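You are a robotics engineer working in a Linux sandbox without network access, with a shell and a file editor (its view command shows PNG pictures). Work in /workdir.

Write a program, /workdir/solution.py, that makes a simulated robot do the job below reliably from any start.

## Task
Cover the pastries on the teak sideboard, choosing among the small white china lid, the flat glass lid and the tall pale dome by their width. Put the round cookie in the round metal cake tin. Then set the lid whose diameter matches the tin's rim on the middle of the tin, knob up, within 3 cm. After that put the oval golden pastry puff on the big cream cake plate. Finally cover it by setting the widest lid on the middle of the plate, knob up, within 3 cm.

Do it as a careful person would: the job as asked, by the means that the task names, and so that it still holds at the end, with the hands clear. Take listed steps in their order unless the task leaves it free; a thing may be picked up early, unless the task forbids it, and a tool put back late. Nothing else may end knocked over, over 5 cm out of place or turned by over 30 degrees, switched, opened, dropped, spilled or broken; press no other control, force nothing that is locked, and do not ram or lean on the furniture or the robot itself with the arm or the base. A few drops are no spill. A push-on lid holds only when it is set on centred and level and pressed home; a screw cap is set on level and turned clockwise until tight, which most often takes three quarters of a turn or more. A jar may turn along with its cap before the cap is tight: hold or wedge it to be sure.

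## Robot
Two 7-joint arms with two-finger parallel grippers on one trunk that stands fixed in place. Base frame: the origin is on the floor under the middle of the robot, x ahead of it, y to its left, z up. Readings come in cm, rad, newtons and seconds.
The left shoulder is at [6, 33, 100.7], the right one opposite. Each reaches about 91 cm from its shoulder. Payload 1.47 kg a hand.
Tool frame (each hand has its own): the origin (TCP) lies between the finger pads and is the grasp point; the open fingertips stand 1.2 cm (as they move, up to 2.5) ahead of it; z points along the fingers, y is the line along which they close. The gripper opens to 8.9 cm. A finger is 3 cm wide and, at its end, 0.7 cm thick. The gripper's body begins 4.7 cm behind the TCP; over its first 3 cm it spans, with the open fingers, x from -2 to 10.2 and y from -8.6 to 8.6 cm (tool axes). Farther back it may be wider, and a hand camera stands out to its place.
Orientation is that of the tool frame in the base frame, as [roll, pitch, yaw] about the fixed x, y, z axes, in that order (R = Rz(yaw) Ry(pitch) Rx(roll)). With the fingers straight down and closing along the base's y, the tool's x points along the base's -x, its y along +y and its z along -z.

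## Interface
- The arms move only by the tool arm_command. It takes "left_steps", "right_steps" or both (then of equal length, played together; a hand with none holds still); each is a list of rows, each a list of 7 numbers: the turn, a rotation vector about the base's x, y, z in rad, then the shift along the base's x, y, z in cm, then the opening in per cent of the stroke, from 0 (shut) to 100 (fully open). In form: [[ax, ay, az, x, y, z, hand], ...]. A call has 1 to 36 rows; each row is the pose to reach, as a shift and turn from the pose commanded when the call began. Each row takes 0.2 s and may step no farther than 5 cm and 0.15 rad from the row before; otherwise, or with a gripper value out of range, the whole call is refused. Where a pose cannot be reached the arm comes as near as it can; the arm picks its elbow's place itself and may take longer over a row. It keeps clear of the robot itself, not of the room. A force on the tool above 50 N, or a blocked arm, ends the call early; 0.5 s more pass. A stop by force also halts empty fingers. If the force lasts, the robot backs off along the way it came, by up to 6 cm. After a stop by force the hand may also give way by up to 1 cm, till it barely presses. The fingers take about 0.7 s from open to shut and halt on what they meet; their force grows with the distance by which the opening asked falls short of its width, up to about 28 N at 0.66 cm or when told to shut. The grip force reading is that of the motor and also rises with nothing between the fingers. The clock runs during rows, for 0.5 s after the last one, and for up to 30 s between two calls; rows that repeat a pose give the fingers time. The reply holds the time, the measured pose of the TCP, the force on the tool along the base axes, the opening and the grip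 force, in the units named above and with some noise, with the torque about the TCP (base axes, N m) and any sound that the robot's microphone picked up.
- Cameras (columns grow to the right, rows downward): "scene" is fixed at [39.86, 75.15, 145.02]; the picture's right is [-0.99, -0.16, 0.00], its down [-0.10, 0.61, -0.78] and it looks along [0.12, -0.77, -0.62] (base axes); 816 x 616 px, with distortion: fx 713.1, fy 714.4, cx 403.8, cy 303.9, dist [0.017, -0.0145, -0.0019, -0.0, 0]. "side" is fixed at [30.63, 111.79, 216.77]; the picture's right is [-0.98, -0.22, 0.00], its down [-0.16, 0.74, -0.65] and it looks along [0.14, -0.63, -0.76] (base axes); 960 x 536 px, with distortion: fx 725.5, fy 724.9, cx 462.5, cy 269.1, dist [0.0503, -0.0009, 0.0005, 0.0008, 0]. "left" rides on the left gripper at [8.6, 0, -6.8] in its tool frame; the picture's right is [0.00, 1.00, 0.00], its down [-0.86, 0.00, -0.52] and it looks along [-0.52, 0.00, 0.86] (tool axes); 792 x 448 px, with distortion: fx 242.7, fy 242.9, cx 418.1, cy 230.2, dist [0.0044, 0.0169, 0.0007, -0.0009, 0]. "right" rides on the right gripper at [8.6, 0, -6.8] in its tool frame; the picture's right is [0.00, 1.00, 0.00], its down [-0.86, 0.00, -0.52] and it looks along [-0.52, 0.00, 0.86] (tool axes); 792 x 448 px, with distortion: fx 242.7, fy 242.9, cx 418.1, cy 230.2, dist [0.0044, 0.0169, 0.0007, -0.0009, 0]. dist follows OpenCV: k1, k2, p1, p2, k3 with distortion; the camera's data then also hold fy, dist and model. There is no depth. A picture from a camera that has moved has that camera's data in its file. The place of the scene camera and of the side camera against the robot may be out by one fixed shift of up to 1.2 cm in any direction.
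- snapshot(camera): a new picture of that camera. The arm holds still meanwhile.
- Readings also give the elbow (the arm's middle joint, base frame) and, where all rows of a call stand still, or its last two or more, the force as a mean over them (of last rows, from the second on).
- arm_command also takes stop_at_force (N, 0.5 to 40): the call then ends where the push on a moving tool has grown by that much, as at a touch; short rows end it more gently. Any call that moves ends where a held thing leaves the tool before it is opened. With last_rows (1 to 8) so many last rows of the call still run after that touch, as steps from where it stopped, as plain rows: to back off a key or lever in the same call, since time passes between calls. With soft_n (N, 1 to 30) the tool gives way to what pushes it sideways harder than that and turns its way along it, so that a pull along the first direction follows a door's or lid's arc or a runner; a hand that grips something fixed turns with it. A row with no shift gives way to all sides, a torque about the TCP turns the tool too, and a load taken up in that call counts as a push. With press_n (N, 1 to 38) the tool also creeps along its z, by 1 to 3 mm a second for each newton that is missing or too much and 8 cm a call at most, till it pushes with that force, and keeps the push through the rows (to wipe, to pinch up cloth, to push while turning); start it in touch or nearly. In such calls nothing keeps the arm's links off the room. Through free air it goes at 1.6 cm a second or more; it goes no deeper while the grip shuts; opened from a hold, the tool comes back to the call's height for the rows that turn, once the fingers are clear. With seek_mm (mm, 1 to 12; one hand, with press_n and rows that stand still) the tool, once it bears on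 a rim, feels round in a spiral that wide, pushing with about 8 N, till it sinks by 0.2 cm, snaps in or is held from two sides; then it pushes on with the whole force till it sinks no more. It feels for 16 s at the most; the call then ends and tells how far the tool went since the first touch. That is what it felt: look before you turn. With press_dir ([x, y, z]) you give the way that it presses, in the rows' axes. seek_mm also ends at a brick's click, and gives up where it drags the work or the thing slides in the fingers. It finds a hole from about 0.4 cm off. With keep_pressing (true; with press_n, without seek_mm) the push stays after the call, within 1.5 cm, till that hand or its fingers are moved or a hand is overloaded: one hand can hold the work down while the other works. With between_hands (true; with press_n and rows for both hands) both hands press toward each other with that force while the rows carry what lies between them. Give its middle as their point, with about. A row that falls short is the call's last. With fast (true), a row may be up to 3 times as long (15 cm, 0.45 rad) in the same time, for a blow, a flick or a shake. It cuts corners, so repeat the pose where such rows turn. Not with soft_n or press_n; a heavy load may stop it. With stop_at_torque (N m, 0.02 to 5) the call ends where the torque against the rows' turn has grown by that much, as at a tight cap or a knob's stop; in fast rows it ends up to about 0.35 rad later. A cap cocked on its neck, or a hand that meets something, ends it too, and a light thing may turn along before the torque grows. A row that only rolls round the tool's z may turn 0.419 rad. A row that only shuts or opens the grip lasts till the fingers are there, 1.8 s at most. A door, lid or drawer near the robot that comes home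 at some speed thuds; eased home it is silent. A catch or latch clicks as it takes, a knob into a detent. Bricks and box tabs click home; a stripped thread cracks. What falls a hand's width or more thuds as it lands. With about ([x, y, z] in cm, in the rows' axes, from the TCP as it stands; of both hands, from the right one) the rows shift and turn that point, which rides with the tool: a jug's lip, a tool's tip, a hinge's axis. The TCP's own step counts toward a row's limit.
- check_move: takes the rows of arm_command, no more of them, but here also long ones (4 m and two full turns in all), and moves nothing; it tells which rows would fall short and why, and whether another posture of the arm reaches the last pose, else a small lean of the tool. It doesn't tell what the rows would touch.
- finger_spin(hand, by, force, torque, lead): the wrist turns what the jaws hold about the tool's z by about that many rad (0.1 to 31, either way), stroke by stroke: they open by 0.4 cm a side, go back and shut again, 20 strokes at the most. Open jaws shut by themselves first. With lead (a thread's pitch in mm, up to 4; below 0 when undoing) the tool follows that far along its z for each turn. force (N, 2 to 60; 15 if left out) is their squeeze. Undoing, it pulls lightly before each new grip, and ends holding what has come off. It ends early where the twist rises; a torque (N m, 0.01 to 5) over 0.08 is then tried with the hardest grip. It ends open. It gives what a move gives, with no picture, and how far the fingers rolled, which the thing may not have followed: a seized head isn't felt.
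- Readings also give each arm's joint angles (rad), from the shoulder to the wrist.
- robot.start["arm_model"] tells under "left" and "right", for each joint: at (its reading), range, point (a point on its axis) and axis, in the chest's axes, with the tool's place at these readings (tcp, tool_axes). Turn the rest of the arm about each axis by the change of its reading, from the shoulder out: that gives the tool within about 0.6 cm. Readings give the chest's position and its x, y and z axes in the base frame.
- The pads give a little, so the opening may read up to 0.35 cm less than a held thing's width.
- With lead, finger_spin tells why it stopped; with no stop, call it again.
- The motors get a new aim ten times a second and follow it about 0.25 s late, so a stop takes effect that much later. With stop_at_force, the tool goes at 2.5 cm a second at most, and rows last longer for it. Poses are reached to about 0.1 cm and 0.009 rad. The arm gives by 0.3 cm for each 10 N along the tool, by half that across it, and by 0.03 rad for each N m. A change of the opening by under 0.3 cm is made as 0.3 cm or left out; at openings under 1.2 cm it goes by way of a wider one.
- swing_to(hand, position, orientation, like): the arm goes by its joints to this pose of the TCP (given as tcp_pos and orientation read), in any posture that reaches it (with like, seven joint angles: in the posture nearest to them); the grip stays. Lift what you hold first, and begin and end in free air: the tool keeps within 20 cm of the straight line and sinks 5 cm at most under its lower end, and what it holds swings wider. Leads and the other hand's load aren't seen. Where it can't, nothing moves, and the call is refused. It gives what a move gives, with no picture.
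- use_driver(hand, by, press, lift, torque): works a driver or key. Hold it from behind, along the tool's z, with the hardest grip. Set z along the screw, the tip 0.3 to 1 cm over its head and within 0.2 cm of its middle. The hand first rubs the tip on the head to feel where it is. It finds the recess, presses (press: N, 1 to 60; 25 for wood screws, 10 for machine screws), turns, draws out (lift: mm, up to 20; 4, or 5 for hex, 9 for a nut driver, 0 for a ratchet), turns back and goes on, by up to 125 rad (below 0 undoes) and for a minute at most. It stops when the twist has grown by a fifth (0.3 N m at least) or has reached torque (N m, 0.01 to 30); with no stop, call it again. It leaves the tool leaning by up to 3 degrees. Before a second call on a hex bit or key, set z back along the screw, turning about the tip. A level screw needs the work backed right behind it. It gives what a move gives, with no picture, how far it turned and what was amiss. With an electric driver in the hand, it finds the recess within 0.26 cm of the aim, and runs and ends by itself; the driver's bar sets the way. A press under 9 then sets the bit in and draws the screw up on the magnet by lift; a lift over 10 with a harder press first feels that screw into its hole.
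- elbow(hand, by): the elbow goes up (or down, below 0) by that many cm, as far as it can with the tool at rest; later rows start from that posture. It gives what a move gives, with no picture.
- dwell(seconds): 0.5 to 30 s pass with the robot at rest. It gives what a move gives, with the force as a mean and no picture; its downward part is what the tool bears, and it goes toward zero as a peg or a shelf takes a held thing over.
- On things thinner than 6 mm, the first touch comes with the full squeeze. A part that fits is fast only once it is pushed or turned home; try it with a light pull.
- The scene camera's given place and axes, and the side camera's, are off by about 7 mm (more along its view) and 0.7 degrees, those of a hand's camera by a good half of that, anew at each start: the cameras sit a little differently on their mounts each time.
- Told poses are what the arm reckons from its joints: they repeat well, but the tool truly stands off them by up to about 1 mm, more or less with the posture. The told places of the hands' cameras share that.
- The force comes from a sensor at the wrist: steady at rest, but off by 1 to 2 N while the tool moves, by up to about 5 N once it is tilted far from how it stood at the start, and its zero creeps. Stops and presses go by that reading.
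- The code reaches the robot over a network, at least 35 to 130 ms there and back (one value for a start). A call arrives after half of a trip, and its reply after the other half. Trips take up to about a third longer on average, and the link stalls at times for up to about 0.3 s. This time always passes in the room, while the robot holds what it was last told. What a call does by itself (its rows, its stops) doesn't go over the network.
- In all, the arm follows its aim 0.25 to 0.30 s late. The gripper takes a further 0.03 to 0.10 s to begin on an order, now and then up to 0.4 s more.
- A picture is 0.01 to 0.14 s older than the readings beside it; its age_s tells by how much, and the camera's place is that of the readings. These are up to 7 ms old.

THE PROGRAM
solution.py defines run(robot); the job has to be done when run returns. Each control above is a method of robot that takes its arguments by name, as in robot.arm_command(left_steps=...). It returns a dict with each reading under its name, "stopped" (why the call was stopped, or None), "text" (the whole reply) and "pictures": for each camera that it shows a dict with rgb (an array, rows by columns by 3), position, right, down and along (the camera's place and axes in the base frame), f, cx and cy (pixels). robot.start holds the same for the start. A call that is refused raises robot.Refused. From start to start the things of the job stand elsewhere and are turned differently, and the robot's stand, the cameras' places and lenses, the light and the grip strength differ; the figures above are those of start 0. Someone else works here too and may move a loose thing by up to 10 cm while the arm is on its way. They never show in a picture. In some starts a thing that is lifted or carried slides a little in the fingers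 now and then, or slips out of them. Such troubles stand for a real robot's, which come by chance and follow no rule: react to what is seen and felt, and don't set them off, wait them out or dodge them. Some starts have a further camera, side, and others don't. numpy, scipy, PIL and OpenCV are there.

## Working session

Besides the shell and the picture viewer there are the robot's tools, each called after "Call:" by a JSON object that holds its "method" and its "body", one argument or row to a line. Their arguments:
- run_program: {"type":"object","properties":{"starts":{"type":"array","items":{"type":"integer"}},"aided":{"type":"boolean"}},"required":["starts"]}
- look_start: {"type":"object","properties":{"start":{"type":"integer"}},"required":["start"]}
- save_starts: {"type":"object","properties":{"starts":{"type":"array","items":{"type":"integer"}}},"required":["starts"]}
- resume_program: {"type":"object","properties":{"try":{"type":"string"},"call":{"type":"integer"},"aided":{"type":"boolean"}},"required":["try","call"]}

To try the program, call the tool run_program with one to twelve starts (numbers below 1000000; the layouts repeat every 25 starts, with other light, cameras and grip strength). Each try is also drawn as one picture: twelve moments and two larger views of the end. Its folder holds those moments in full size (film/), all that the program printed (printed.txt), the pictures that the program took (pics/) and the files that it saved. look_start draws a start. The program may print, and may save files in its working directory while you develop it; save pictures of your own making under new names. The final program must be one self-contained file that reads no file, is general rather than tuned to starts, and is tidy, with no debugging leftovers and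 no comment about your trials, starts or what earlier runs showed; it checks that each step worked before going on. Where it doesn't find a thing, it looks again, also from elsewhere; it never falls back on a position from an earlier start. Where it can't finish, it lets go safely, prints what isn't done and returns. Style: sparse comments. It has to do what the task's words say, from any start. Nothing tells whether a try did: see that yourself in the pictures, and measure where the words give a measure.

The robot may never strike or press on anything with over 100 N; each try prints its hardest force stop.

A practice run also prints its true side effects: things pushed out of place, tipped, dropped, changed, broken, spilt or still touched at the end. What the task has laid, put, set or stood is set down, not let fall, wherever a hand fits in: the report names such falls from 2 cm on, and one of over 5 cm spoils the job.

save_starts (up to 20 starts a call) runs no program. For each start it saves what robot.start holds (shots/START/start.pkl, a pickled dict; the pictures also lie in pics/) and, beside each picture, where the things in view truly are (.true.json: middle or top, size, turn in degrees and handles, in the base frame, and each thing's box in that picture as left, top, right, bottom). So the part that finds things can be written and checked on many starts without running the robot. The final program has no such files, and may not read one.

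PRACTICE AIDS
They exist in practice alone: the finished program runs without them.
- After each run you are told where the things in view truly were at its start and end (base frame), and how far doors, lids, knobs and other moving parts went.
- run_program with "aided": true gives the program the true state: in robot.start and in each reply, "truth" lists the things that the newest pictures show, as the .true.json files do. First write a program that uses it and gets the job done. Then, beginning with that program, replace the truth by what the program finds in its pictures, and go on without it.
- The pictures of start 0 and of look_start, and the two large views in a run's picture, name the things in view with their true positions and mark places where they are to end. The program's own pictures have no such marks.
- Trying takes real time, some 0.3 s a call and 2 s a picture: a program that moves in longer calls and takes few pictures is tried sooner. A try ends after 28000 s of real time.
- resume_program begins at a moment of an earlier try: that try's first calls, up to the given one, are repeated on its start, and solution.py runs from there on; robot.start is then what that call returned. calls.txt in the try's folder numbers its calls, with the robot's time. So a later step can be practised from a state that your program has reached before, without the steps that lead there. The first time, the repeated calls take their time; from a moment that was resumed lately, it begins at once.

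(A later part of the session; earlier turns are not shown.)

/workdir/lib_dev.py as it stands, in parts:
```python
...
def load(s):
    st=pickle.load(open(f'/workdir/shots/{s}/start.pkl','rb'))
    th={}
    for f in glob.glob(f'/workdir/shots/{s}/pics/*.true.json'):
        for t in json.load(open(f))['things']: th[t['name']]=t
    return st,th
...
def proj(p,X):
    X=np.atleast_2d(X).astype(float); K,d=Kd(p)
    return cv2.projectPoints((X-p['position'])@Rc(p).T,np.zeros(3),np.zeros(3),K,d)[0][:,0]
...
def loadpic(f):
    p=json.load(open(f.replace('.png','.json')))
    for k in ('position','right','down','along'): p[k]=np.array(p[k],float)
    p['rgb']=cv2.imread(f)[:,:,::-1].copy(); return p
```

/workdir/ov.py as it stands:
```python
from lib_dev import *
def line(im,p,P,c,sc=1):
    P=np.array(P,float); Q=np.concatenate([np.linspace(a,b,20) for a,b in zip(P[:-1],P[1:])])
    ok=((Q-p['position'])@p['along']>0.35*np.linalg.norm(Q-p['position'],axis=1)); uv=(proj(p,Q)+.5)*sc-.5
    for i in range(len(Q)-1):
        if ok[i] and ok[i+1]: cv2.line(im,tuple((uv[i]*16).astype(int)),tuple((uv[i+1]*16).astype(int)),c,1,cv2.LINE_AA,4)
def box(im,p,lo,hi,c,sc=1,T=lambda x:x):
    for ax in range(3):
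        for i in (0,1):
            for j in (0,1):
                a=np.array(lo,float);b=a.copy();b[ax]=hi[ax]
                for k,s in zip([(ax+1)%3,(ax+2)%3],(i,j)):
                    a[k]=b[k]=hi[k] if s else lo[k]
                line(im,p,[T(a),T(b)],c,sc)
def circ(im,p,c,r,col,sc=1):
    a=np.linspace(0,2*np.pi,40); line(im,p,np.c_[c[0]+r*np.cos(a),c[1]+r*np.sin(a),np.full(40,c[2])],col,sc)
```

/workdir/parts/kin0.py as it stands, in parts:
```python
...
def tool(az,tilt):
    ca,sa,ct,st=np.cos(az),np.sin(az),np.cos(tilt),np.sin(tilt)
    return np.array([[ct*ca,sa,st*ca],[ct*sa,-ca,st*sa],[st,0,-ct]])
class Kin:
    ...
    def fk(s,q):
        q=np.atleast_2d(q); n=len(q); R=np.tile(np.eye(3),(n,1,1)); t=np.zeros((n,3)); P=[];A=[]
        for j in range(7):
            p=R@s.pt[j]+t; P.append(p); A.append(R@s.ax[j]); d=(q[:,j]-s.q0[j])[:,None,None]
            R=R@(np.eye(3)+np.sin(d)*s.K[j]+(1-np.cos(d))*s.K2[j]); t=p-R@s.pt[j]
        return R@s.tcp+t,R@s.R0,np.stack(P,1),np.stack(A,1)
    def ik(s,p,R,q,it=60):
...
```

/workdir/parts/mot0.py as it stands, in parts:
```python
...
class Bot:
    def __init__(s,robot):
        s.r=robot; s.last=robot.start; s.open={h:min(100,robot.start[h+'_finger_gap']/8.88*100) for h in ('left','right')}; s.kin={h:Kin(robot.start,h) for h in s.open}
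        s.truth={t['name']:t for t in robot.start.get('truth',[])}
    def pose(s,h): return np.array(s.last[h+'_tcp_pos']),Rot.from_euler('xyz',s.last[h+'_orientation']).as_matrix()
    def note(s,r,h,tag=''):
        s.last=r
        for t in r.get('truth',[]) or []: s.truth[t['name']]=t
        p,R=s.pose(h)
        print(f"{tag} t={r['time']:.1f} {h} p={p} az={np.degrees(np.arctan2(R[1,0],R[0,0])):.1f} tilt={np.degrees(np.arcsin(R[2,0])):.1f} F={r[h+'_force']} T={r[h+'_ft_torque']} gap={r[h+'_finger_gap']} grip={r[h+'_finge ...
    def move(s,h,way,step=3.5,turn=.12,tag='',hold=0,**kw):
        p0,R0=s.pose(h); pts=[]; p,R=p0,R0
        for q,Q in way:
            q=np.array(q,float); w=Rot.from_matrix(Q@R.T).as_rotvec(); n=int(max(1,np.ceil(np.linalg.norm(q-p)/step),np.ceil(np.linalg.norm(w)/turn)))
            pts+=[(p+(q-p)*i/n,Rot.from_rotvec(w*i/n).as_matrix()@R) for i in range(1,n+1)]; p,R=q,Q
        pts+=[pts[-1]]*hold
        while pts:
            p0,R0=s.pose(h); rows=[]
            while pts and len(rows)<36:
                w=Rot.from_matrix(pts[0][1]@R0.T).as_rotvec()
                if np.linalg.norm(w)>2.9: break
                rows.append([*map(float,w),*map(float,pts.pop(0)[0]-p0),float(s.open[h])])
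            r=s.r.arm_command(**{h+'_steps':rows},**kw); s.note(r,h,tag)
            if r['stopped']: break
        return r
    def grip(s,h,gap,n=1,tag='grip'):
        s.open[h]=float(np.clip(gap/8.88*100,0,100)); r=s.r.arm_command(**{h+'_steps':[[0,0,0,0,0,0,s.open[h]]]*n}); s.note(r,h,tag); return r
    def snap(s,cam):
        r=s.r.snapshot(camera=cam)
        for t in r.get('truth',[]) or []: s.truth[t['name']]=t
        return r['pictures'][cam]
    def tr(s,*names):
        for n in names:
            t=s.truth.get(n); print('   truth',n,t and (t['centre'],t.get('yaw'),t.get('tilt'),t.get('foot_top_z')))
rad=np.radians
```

View /workdir/v/a.jpg

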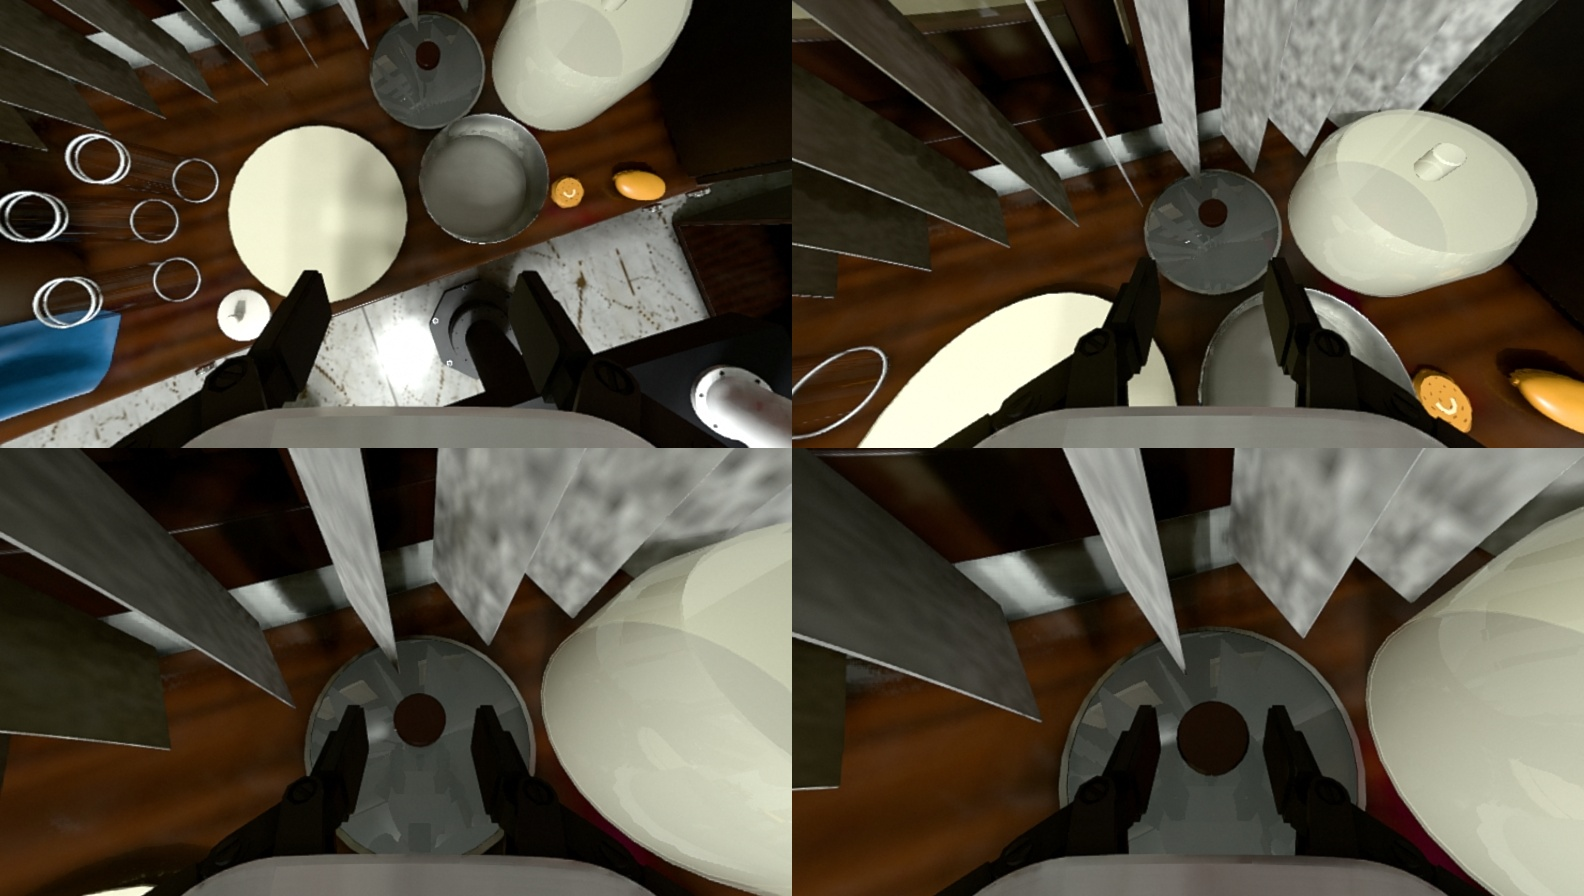

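View /workdir/v/b.jpg

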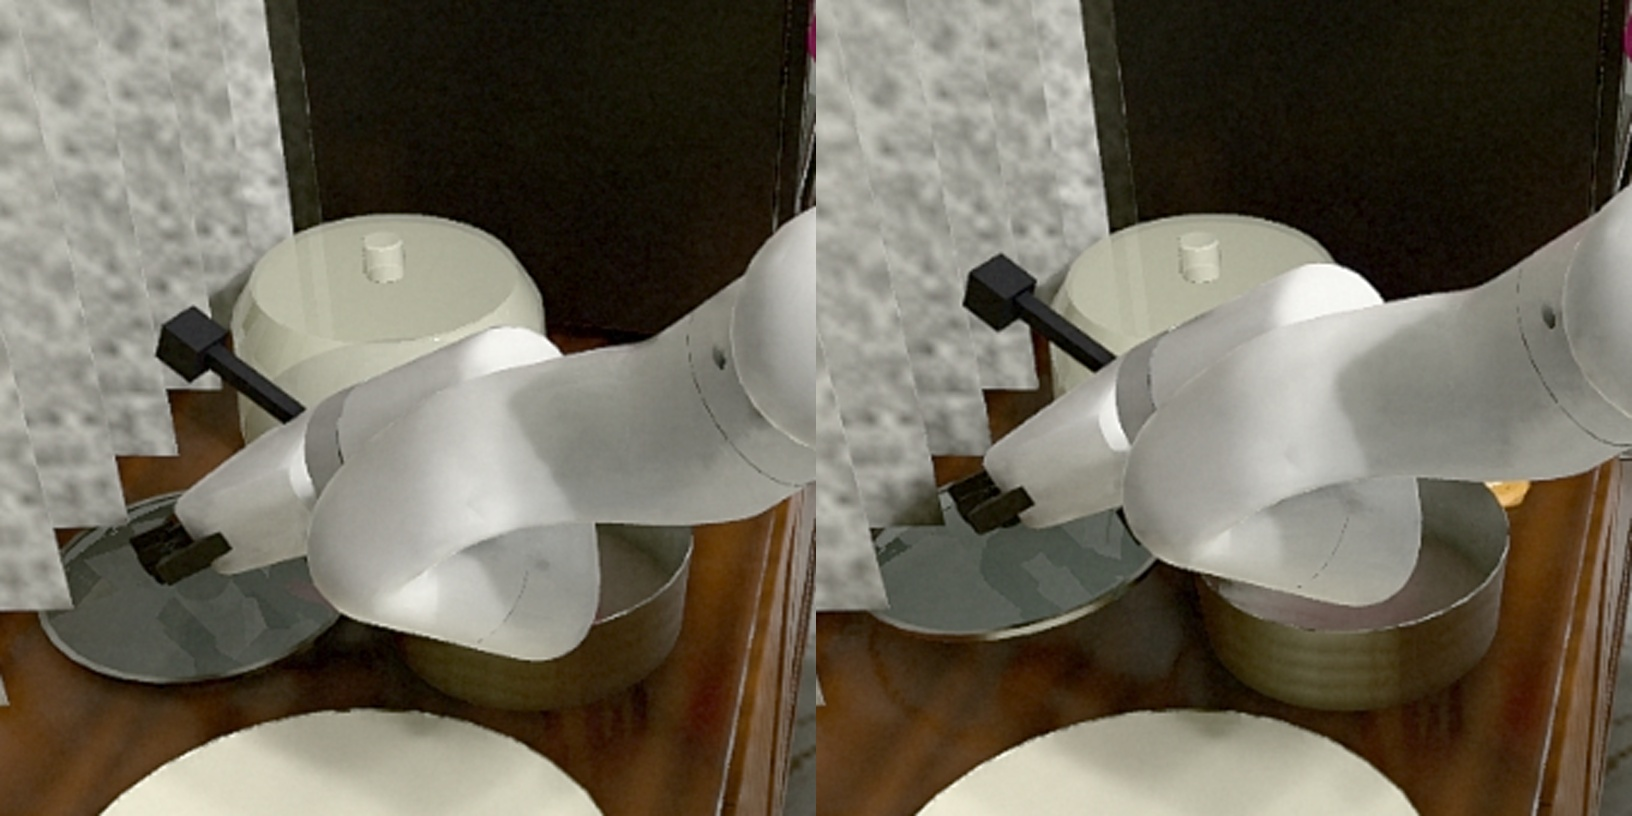

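```bash
cd /workdir; cat > parts/body0.py <<'E'
def balls(k,q,gap):
    x,R,P,A=k.fk(q)
    g=gap/2; a=np.arcsin((g-.89)/5.5); zf=-9.1+5.5*np.cos(a)
    T=[(8.9,0,-7.3,2.0),(6,0,-9.3,1),(0,0,-13.5,4.2),(0,2,-10.5,3.7),(0,-2,-10.5,3.7),(0,3,-7.8,2.6),(0,-3,-7.8,2.6),(0,0,-7.5,2.4),(0,0,-18,4.1),(0,0,-22,4.1),(0,0,-26,4.3)]
    T+=[(-4.8,y,z,1.9) for y in (-1.2,1.2) for z in (-8.7,-11.3)]
    T+=[(0,s*(g+2.5),zf,1.7) for s in (-1,1)]+[(0,s*(g/2+3),(zf-9)/2,1.6) for s in (-1,1)]
    T=np.array(T); C=[x[:,None]+np.einsum('nij,kj->nki',R,T[:,:3])]; r=list(T[:,3])
    def add(p,rad): C.append(p[:,None]); r.append(rad)
    for f in np.linspace(0,1,6): add(P[:,0]+f*(P[:,2]-P[:,0]),6)
    for d in (-6,0,6): add(P[:,3]+d*A[:,3],6)
    for f in np.linspace(0,1,7): add(P[:,4]+f*27*A[:,4]*np.sign(((P[:,3]-P[:,4])*A[:,4]).sum(1,keepdims=True)),4.6)
    for d in (-7,-3.5,3.5,7): add(P[:,5]+d*A[:,5],4.6)
    return np.concatenate(C,1),np.array(r)
E
python3 -c "
from ov import *
exec(open('parts/kin0.py').read()); exec(open('parts/body0.py').read())
ims=[]
def draw(p,k,q,gap,half,sc,off=[0,0,8]):
    C,r=balls(k,np.array(q),gap); C=C[0]; x=k.fk(np.array(q))[0][0]
    u,v=proj(p,x+off)[0].astype(int); im=(255*(p['rgb'][:,:,::-1]/255.)**0.6).astype(np.uint8)
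    im=cv2.resize(im,None,fx=sc,fy=sc,interpolation=cv2.INTER_CUBIC)
    for c,rr in zip(C,r):
        uv=proj(p,c)[0]*sc; cv2.circle(im,tuple(uv.astype(int)),int(sc*p['f']*rr/((c-p['position'])@p['along'])),(0,0,255),1,cv2.LINE_AA)
    im=cv2.copyMakeBorder(im,half,half,half,half,0); u=int(u*sc);v=int(v*sc)
    ims.append(im[v:v+2*half,u:u+2*half])
st,th=load(0); k=Kin(st,'left')
draw(loadpic('runs/004_start0/pics/016_scene.png'),k,[0.557, 0.866, -0.309, 1.513, -0.613, -0.23, 0.799],5.5,320,1.6,[-14,5,8])
draw(loadpic('runs/004_start0/pics/013_side.png'),k,[float(v) for v in open('runs/004_start0/printed.txt').read().split('near t')[1].split('q=[')[1].split(']')[0].split(',')],5.5,320,1.8,[-30,10,12])
for s,cam,sc in [(12,'scene',1.5),(15,'scene',2),(10,'side',1.5),(6,'scene',1.7)]:
    st,th=load(s); draw(st['pictures'][cam],Kin(st,'left'),st['left_joint angles'],8.88,320,sc,[-5,0,12] if cam=='scene' else [-15,0,15])
cv2.imwrite('v/a.jpg',np.vstack([np.hstack(ims[:3]),np.hstack(ims[3:])]))
"
```

```text
(no output)
```

View /workdir/v/a.jpg

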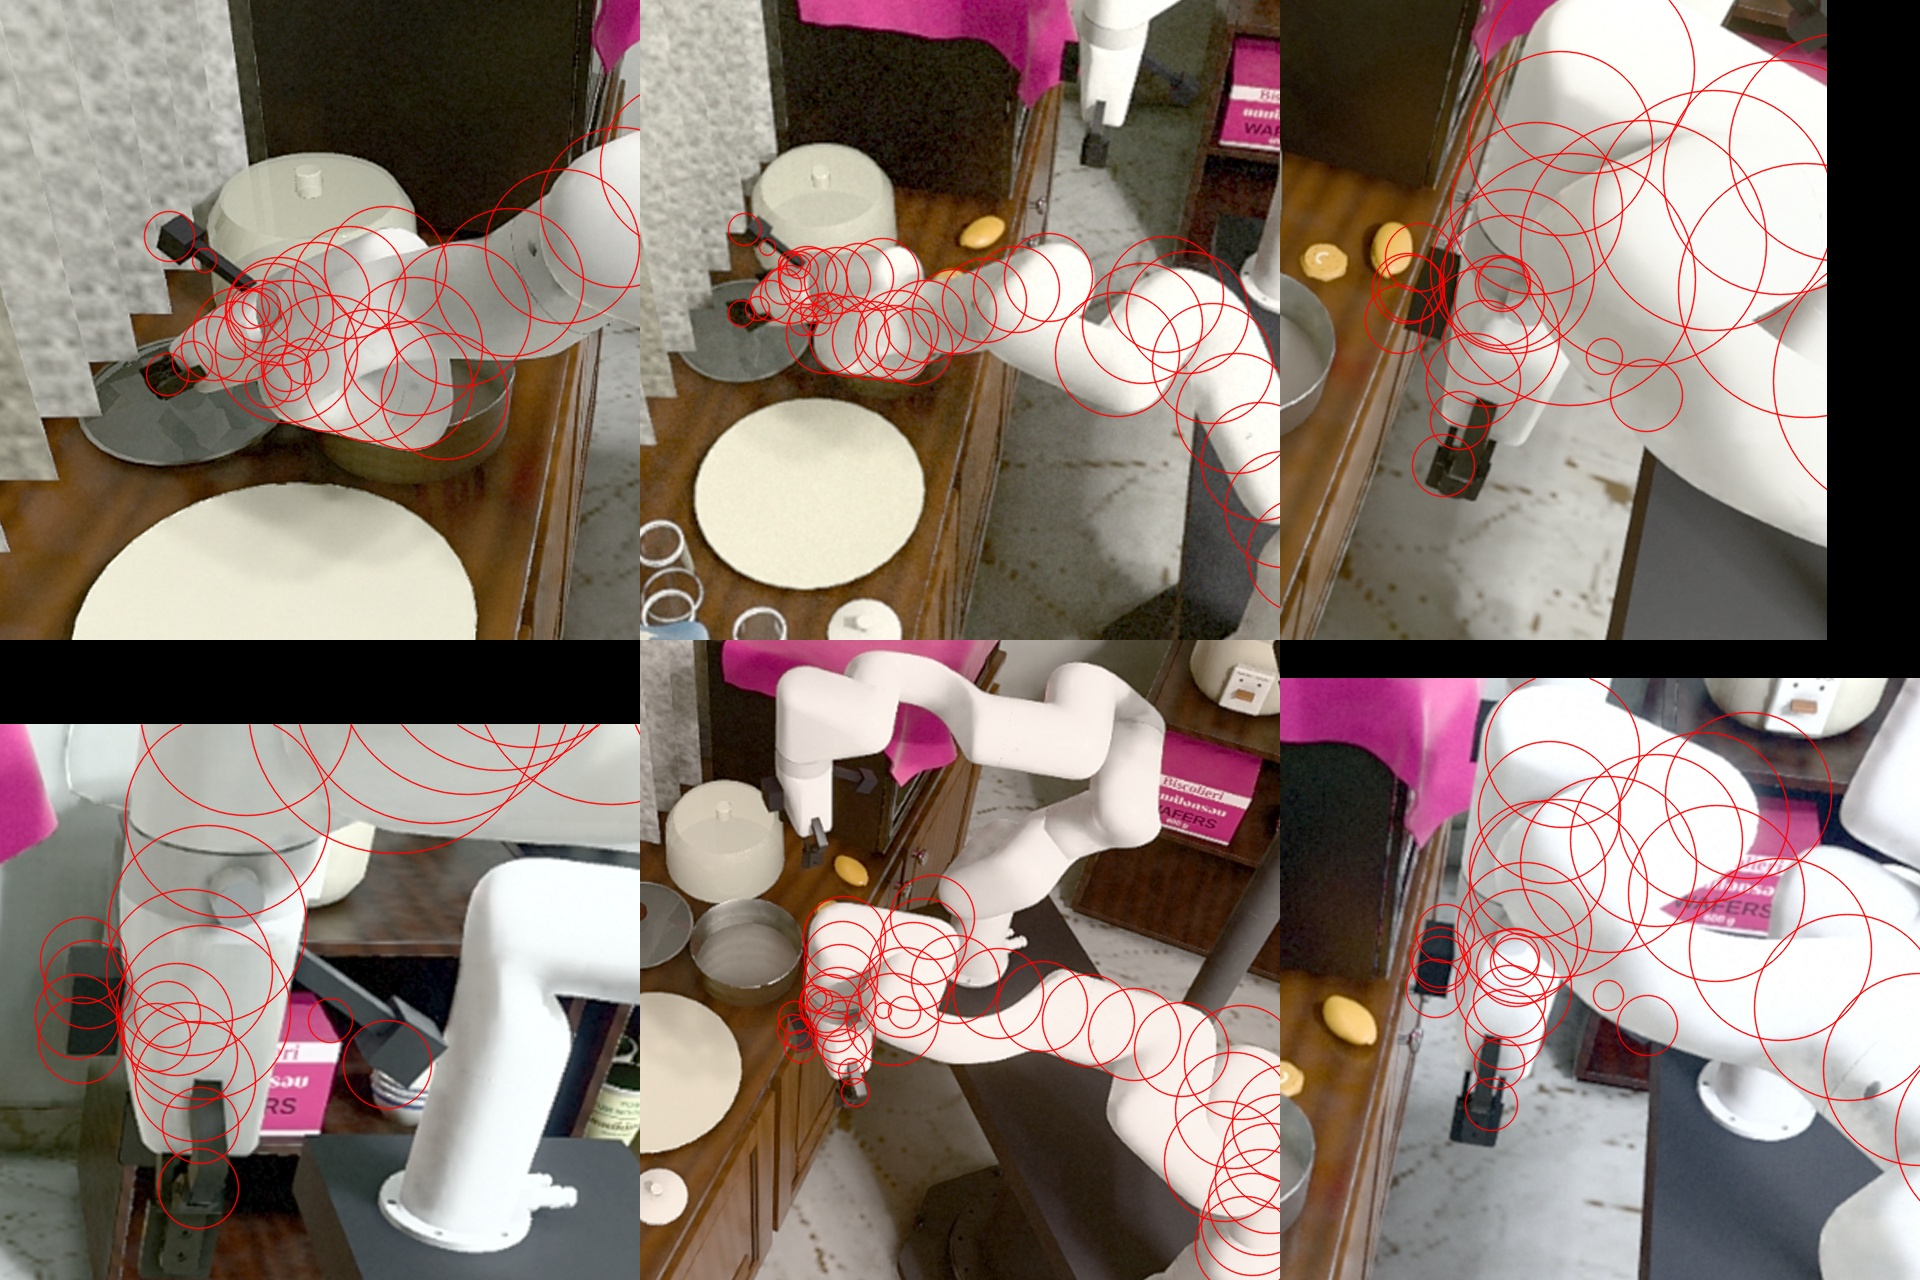

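```bash
cd /workdir; cat > chk.py <<'E'
from lib_dev import *
import re,sys
exec(open('parts/kin0.py').read())
def parse(f):
    out=[]
    for l in open(f):
        m=re.search(r'^(\S*) t=\S+ (\w+) p=\[(.*?)\] az=(\S+) tilt=(\S+).*q=\[(.*?)\] el=\[(.*?)\]',l)
        if m: out.append((m[1],m[2],np.array(m[3].split(),float),float(m[4]),float(m[5]),np.array(m[6].split(','),float),np.array(m[7].split(','),float)))
    return out
def track(k,q,way):
    p,R=k.fk(q)[:2]; p=p[0];R=R[0]
    for g,Q in way:
        g=np.array(g,float); w=Rot.from_matrix(Q@R.T).as_rotvec()
        for f in np.linspace(0,1,20)[1:]: q,e=k.ik(p+(g-p)*f,Rot.from_rotvec(w*f).as_matrix()@R,q,4)
        p,R=g,Q
    return q[0]
if __name__=='__main__':
    st,th=load(0); k=Kin(st,'left'); rad=np.radians
    L=parse('runs/004_start0/printed.txt'); q=k.q0
    for tag,h,p,az,t,qq,el in L:
        way=[(p,tool(rad(az),rad(t)))]
        if tag=='survey': way=[([40,14,118],tool(rad(258),0)),([45,14,116],tool(rad(-20),0))]+way
        q1=track(k,q,way); print(tag,q1,qq,k.fk(q1)[2][0,3],el,k.fk(qq)[0][0]-p); q=qq
E
python3 chk.py
```

```text
up [ 0.87 -0.27 -0.22  1.69 -0.06  1.72 -2.49] [ 0.87 -0.27 -0.21  1.69 -0.06  1.72 -2.49] [  5.    35.93 130.3 ] [  5.01  35.89 130.3 ] [ 0.01  0.05 -0.01]
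survey [ 0.53 -0.3  -0.08  2.12 -0.11  0.79  0.17] [ 0.54 -0.3  -0.08  2.12 -0.11  0.79  0.16] [  3.02  35.21 130.23] [  2.99  35.29 130.21] [-0.01 -0.03  0.04]
grip [ 0.53 -0.3  -0.08  2.12 -0.11  0.79  0.17] [ 0.54 -0.3  -0.08  2.12 -0.11  0.79  0.16] [  3.01  35.24 130.22] [  2.99  35.29 130.21] [-0.   -0.02 -0.03]
hover [ 0.71  0.25 -0.39  2.05 -0.63 -0.13  0.69] [ 0.7   0.26 -0.4   2.03 -0.76 -0.12  0.81] [ 16.42  26.7  127.85] [ 16.51  26.81 127.78] [-0.02 -0.01 -0.05]
near [ 0.55  0.72 -0.29  1.62 -0.68 -0.2   0.81] [ 0.57  0.72 -0.3   1.63 -0.66 -0.2   0.8 ] [ 26.44  22.12 119.39] [ 26.29  21.91 119.39] [-0.02 -0.02 -0.04]
at [ 0.57  0.87 -0.33  1.51 -0.61 -0.23  0.81] [ 0.56  0.87 -0.31  1.51 -0.61 -0.23  0.8 ] [ 28.41  20.56 115.83] [ 28.52  20.8  115.89] [0.02 0.02 0.02]
grip [ 0.57  0.87 -0.33  1.52 -0.6  -0.23  0.8 ] [ 0.56  0.87 -0.31  1.51 -0.61 -0.23  0.8 ] [ 28.4   20.56 115.85] [ 28.52  20.8  115.89] [0.02 0.02 0.  ]
lift [ 0.54  0.85 -0.28  1.51 -0.63 -0.21  0.79] [ 0.55  0.85 -0.29  1.51 -0.62 -0.21  0.79] [ 28.48  21.27 116.28] [ 28.41  21.1  116.27] [-0.01  0.01 -0.11]
lift [ 0.55  0.84 -0.29  1.52 -0.62 -0.2   0.79] [ 0.53  0.84 -0.27  1.52 -0.63 -0.2   0.79] [ 28.2   21.14 116.58] [ 28.38  21.39 116.6 ] [-0.01 -0.02 -0.01]
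lift [ 0.51  0.82 -0.24  1.52 -0.64 -0.18  0.77] [ 0.52  0.82 -0.25  1.51 -0.64 -0.18  0.78] [ 28.34  21.91 116.94] [ 28.2   21.71 116.91] [ 0.03  0.04 -0.06]
lift [ 0.53  0.81 -0.25  1.52 -0.63 -0.18  0.78] [ 0.53  0.81 -0.26  1.52 -0.63 -0.17  0.78] [ 28.04  21.73 117.23] [ 28.    21.69 117.2 ] [-0.09 -0.14 -0.08]
lift [ 0.51  0.79 -0.23  1.52 -0.64 -0.16  0.77] [ 0.52  0.79 -0.24  1.52 -0.64 -0.15  0.77] [ 27.96  22.09 117.56] [ 27.92  22.   117.6 ] [-0.02  0.    0.02]
down [ 0.55  0.86 -0.3   1.51 -0.61 -0.23  0.79] [ 0.56  0.86 -0.31  1.51 -0.61 -0.23  0.78] [ 28.56  20.99 115.95] [ 28.49  20.89 115.88] [-0.01 -0.06 -0.04]
grip [ 0.56  0.86 -0.31  1.52 -0.61 -0.23  0.78] [ 0.56  0.86 -0.31  1.51 -0.6  -0.23  0.79] [ 28.51  20.87 115.93] [ 28.48  20.69 115.9 ] [-0.02 -0.09  0.02]
hover [ 0.77  0.26 -0.46  2.04 -0.7  -0.13  0.77] [ 0.74  0.26 -0.43  2.05 -0.67 -0.13  0.74] [ 16.23  26.39 127.85] [ 16.3   26.51 127.89] [-0.01 -0.05 -0.1 ]
```

```bash
cd /workdir; python3 - <<'E'
s=open('parts/mot0.py').read()
s=s.replace("        s.truth={t['name']","        s.cmd={h:s.pose(h) for h in s.open}\n        s.truth={t['name']")
s=s.replace("p0,R0=s.pose(h); pts=[]","p0,R0=s.cmd[h]; pts=[]").replace("p0,R0=s.pose(h); rows=[]","p0,R0=s.cmd[h]; rows=[]")
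s=s.replace("rows.append([*map(float,w),*map(float,pts.pop(0)[0]-p0),float(s.open[h])])","e=pts.pop(0); rows.append([*map(float,w),*map(float,e[0]-p0),float(s.open[h])])")
s=s.replace("            if r['stopped']: break","            s.cmd[h]=e if not r['stopped'] and np.linalg.norm(e[0]-s.pose(h)[0])<.5 else s.pose(h)\n            if r['stopped']: break")
s=s.replace(" pics={list(r.get('pictures') or [])}","")
open('parts/mot0.py','w').write(s)
E
cat > parts/ex2.py <<'E'
def tip(g): return 1.2-4.2+np.sqrt(5.5**2-(g/2-.89)**2)
def run(robot):
    b=Bot(robot); f=robot.start['pictures']['scene']['f']; V=0 if abs(f-713.1)<.05 else (1 if robot.start['left_tcp_pos'][2]*100%2<1 else 2)
    print('variant',V)
    T=lambda n:np.array(b.truth[n]['centre']); up=lambda z:np.array([0,0,z]); U=lambda a:np.array([np.cos(a),np.sin(a),0])
    C,N,L,P,D,F=[T(n) for n in('cashew cookie','round cake tin','glass pot lid','cake plate','cake dome','curry puff')]
    h='right'; R=tool(rad(60),0)
    b.move(h,[([34,-12,114],tool(rad(120),0)),([46,-10,108],R),([C[0],C[1],97],R)],tag='hover'); b.grip(h,6.2); b.snap(h)
    g=np.array([C[0],C[1],83.25+tip(4.8)])
    b.move(h,[(g+up(1.5),R)]); b.move(h,[(g,R)],stop_at_force=4,tag='at')
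    for w in ([5,4.7,4.4,4.1,0] if V==0 else [4.5]): b.grip(h,w,2)
    b.move(h,[(g+up(9),R)],tag='lifted',hold=3); b.snap(h); b.tr('cashew cookie')
    b.move(h,[([N[0],N[1],g[2]+9],R),([N[0],N[1],g[2]+2],R)],hold=3)
    b.move(h,[([N[0],N[1],g[2]-.3],R)],stop_at_force=2,tag='down',step=.25); b.grip(h,5.8); b.snap(h); b.tr('cashew cookie','round cake tin')
    b.move(h,[([N[0],N[1],98],R),([36,-20,108],R)],tag='away')
    h='left'
    b.move(h,[([40,14,118],tool(rad(258),0)),([45,14,116],tool(rad(-20),0)),([52,12,112],tool(rad(-20),rad(31)))],tag='survey')
    a=rad(-20); R=tool(a,rad(52)); u=U(a); o=up(88.0)-1.0*u; g=L*[1,1,0]+o
    b.grip(h,5.2); b.move(h,[(g-10*u+up(12),R),(g-1*u+up(2),R)]); b.move(h,[(g,R)],stop_at_force=4); b.grip(h,0,2)
    b.move(h,[(g+[-.8,2,2.1],R),(g+[-1.7,6.5,2.2],R),(g+[-6,12.5,2.3],R)],step=1.5,stop_at_force=5,tag='slide',hold=3); b.snap(h); b.tr('glass pot lid','cake plate','round cake tin')
    n=N*[1,1,0]+o+[[0,0,0],[0,.8,0],[1.5,0,0]][V]
    b.move(h,[(g+[-7,13,8.5],R),(n+up(8.5),R)],step=2,hold=3,tag='over'); b.snap(h); b.tr('glass pot lid')
    b.move(h,[(n+up(4),R)],stop_at_force=3,step=.3,tag='down'); b.snap('scene'); b.tr('glass pot lid','round cake tin')
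    b.grip(h,5.5,3); p=b.cmd[h][0]; b.move(h,[(p+up(4)-2*u,R),(p+up(12)-6*u,R)]); b.snap(h); b.snap('scene'); b.tr('glass pot lid','round cake tin')
    if V<2: R=tool(rad(52),0)@Rot.from_rotvec([rad(10),0,0]).as_matrix(); w0=3.8; g=F*[1,1,0]+up(83.75)-R[:,2]*tip(3.8)+R[:,2]*[1,1,0]*.5
    else: R=tool(rad(-38),rad(25)); w0=6.8; g=F*[1,1,0]+up(83.2+tip(6.8)*.906+.63)-R[:,2]*[1,1,0]*.8
    print(R[:,2],g)
    b.grip(h,w0+1.6); b.move(h,[([50,-2,104],R),(g+[0,4,9],R)],tag='hover'); b.snap(h); b.move(h,[(g+up(2),R)]); b.move(h,[(g,R)],stop_at_force=4,tag='at')
    for w in [[4.1,3.8,3.5,3.2,0],[3.95,3.6],[6.95,6.6]][V]: b.grip(h,w,3)
    b.move(h,[(g+[0,3,4],R),(g+[0,6,13],R)],tag='lifted',hold=3); b.snap(h); b.tr('curry puff')
    n=g+(P-F)*[1,1,0]+up(1.1)
    b.move(h,[(n+up(12),R),(n+up(1.5),R)],hold=3); b.move(h,[(n-up(.6),R)],stop_at_force=2,tag='down',step=.25); b.grip(h,w0+1.5); b.move(h,[(n+up(12),R),([35,35,110],R)]); b.snap('scene'); b.tr('curry puff')
    h='right'; a=rad(5); R=tool(a,rad(48)); u=U(a); o=up(96.4)-.8*u; g=D*[1,1,0]+o
    b.grip(h,5); b.move(h,[([45,-10,112],tool(a,rad(30))),(g-8*u+[0,4,9],R)],tag='hover'); b.snap(h); b.move(h,[(g+up(3),R)]); b.snap(h); b.move(h,[(g,R)],stop_at_force=4,tag='at'); b.grip(h,0,2)
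    b.move(h,[(g+[-.3,.3,1],R),(g+[-1.6,1.6,2],R),(g+[-2,2,6],R)],step=1,hold=3,tag='lifted',stop_at_force=12); b.snap(h); b.tr('cake dome')
    a2=rad(40); R2=tool(a2,rad(48)); n=P*[1,1,0]+up(96.4+1.1)-.8*U(a2)
    b.move(h,[(g+[-3,4,12],R),(n+up(10.9),R2)],step=2,hold=3,tag='over'); b.snap(h); b.snap('scene'); b.tr('cake dome')
    b.move(h,[(n+up(2),R2)],hold=3); b.move(h,[(n-up(1),R2)],stop_at_force=3,step=.3,tag='down'); b.grip(h,5,3); p=b.cmd[h][0]
    b.move(h,[(p+up(4)-2*U(a2),R2),(p+up(12)-12*U(a2),R2)]); b.snap(h); b.snap('scene'); b.tr('cake dome','curry puff')
E
cat parts/kin0.py parts/mot0.py parts/ex2.py > solution.py; python3 -c "
exec(open('solution.py').read()); print((tool(rad(52),0)@Rot.from_rotvec([rad(10),0,0]).as_matrix())[:,2])"
```

```text
[-0.14  0.11 -0.98]
```

Call:
{"method": "save_starts", "body": {
  "starts": [25,50]
}}

```text
shots/25: start.pkl, pics/000_scene.true.json, pics/000_right.true.json, pics/000_left.true.json, pics/000_side.true.json
shots/50: start.pkl, pics/000_scene.true.json, pics/000_right.true.json, pics/000_left.true.json, pics/000_side.true.json
```

```bash
cd /workdir; F=$(python3 -c "
from lib_dev import *
print(load(25)[0]['left_tcp_pos'][2])"); python3 -c "
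from lib_dev import *
for s in (25,50): st=load(s)[0]; print(st['left_tcp_pos'],st['right_tcp_pos'],list(st['pictures']),st['pictures']['scene']['f'])"
sed -i "s/(1 if robot.start\['left_tcp_pos'\]\[2\]\*100%2<1 else 2)/(1 if abs(robot.start['left_tcp_pos'][2]-$F)<.1 else 2)/; s/from_rotvec(\[rad(10),0,0\])/from_rotvec([rad(-10),0,0])/" parts/ex2.py; cat parts/kin0.py parts/mot0.py parts/ex2.py > solution.py; grep -n "V=0" solution.py
```

```text
[34.74, 18.08, 111.91] [36.77, -13.59, 107.94] ['scene', 'right', 'left', 'side'] 700.0
[42.74, 17.73, 106.91] [36.68, -13.79, 111.46] ['scene', 'right', 'left', 'side'] 825.9
68:    b=Bot(robot); f=robot.start['pictures']['scene']['f']; V=0 if abs(f-713.1)<.05 else (1 if abs(robot.start['left_tcp_pos'][2]-111.91)<.1 else 2)
```

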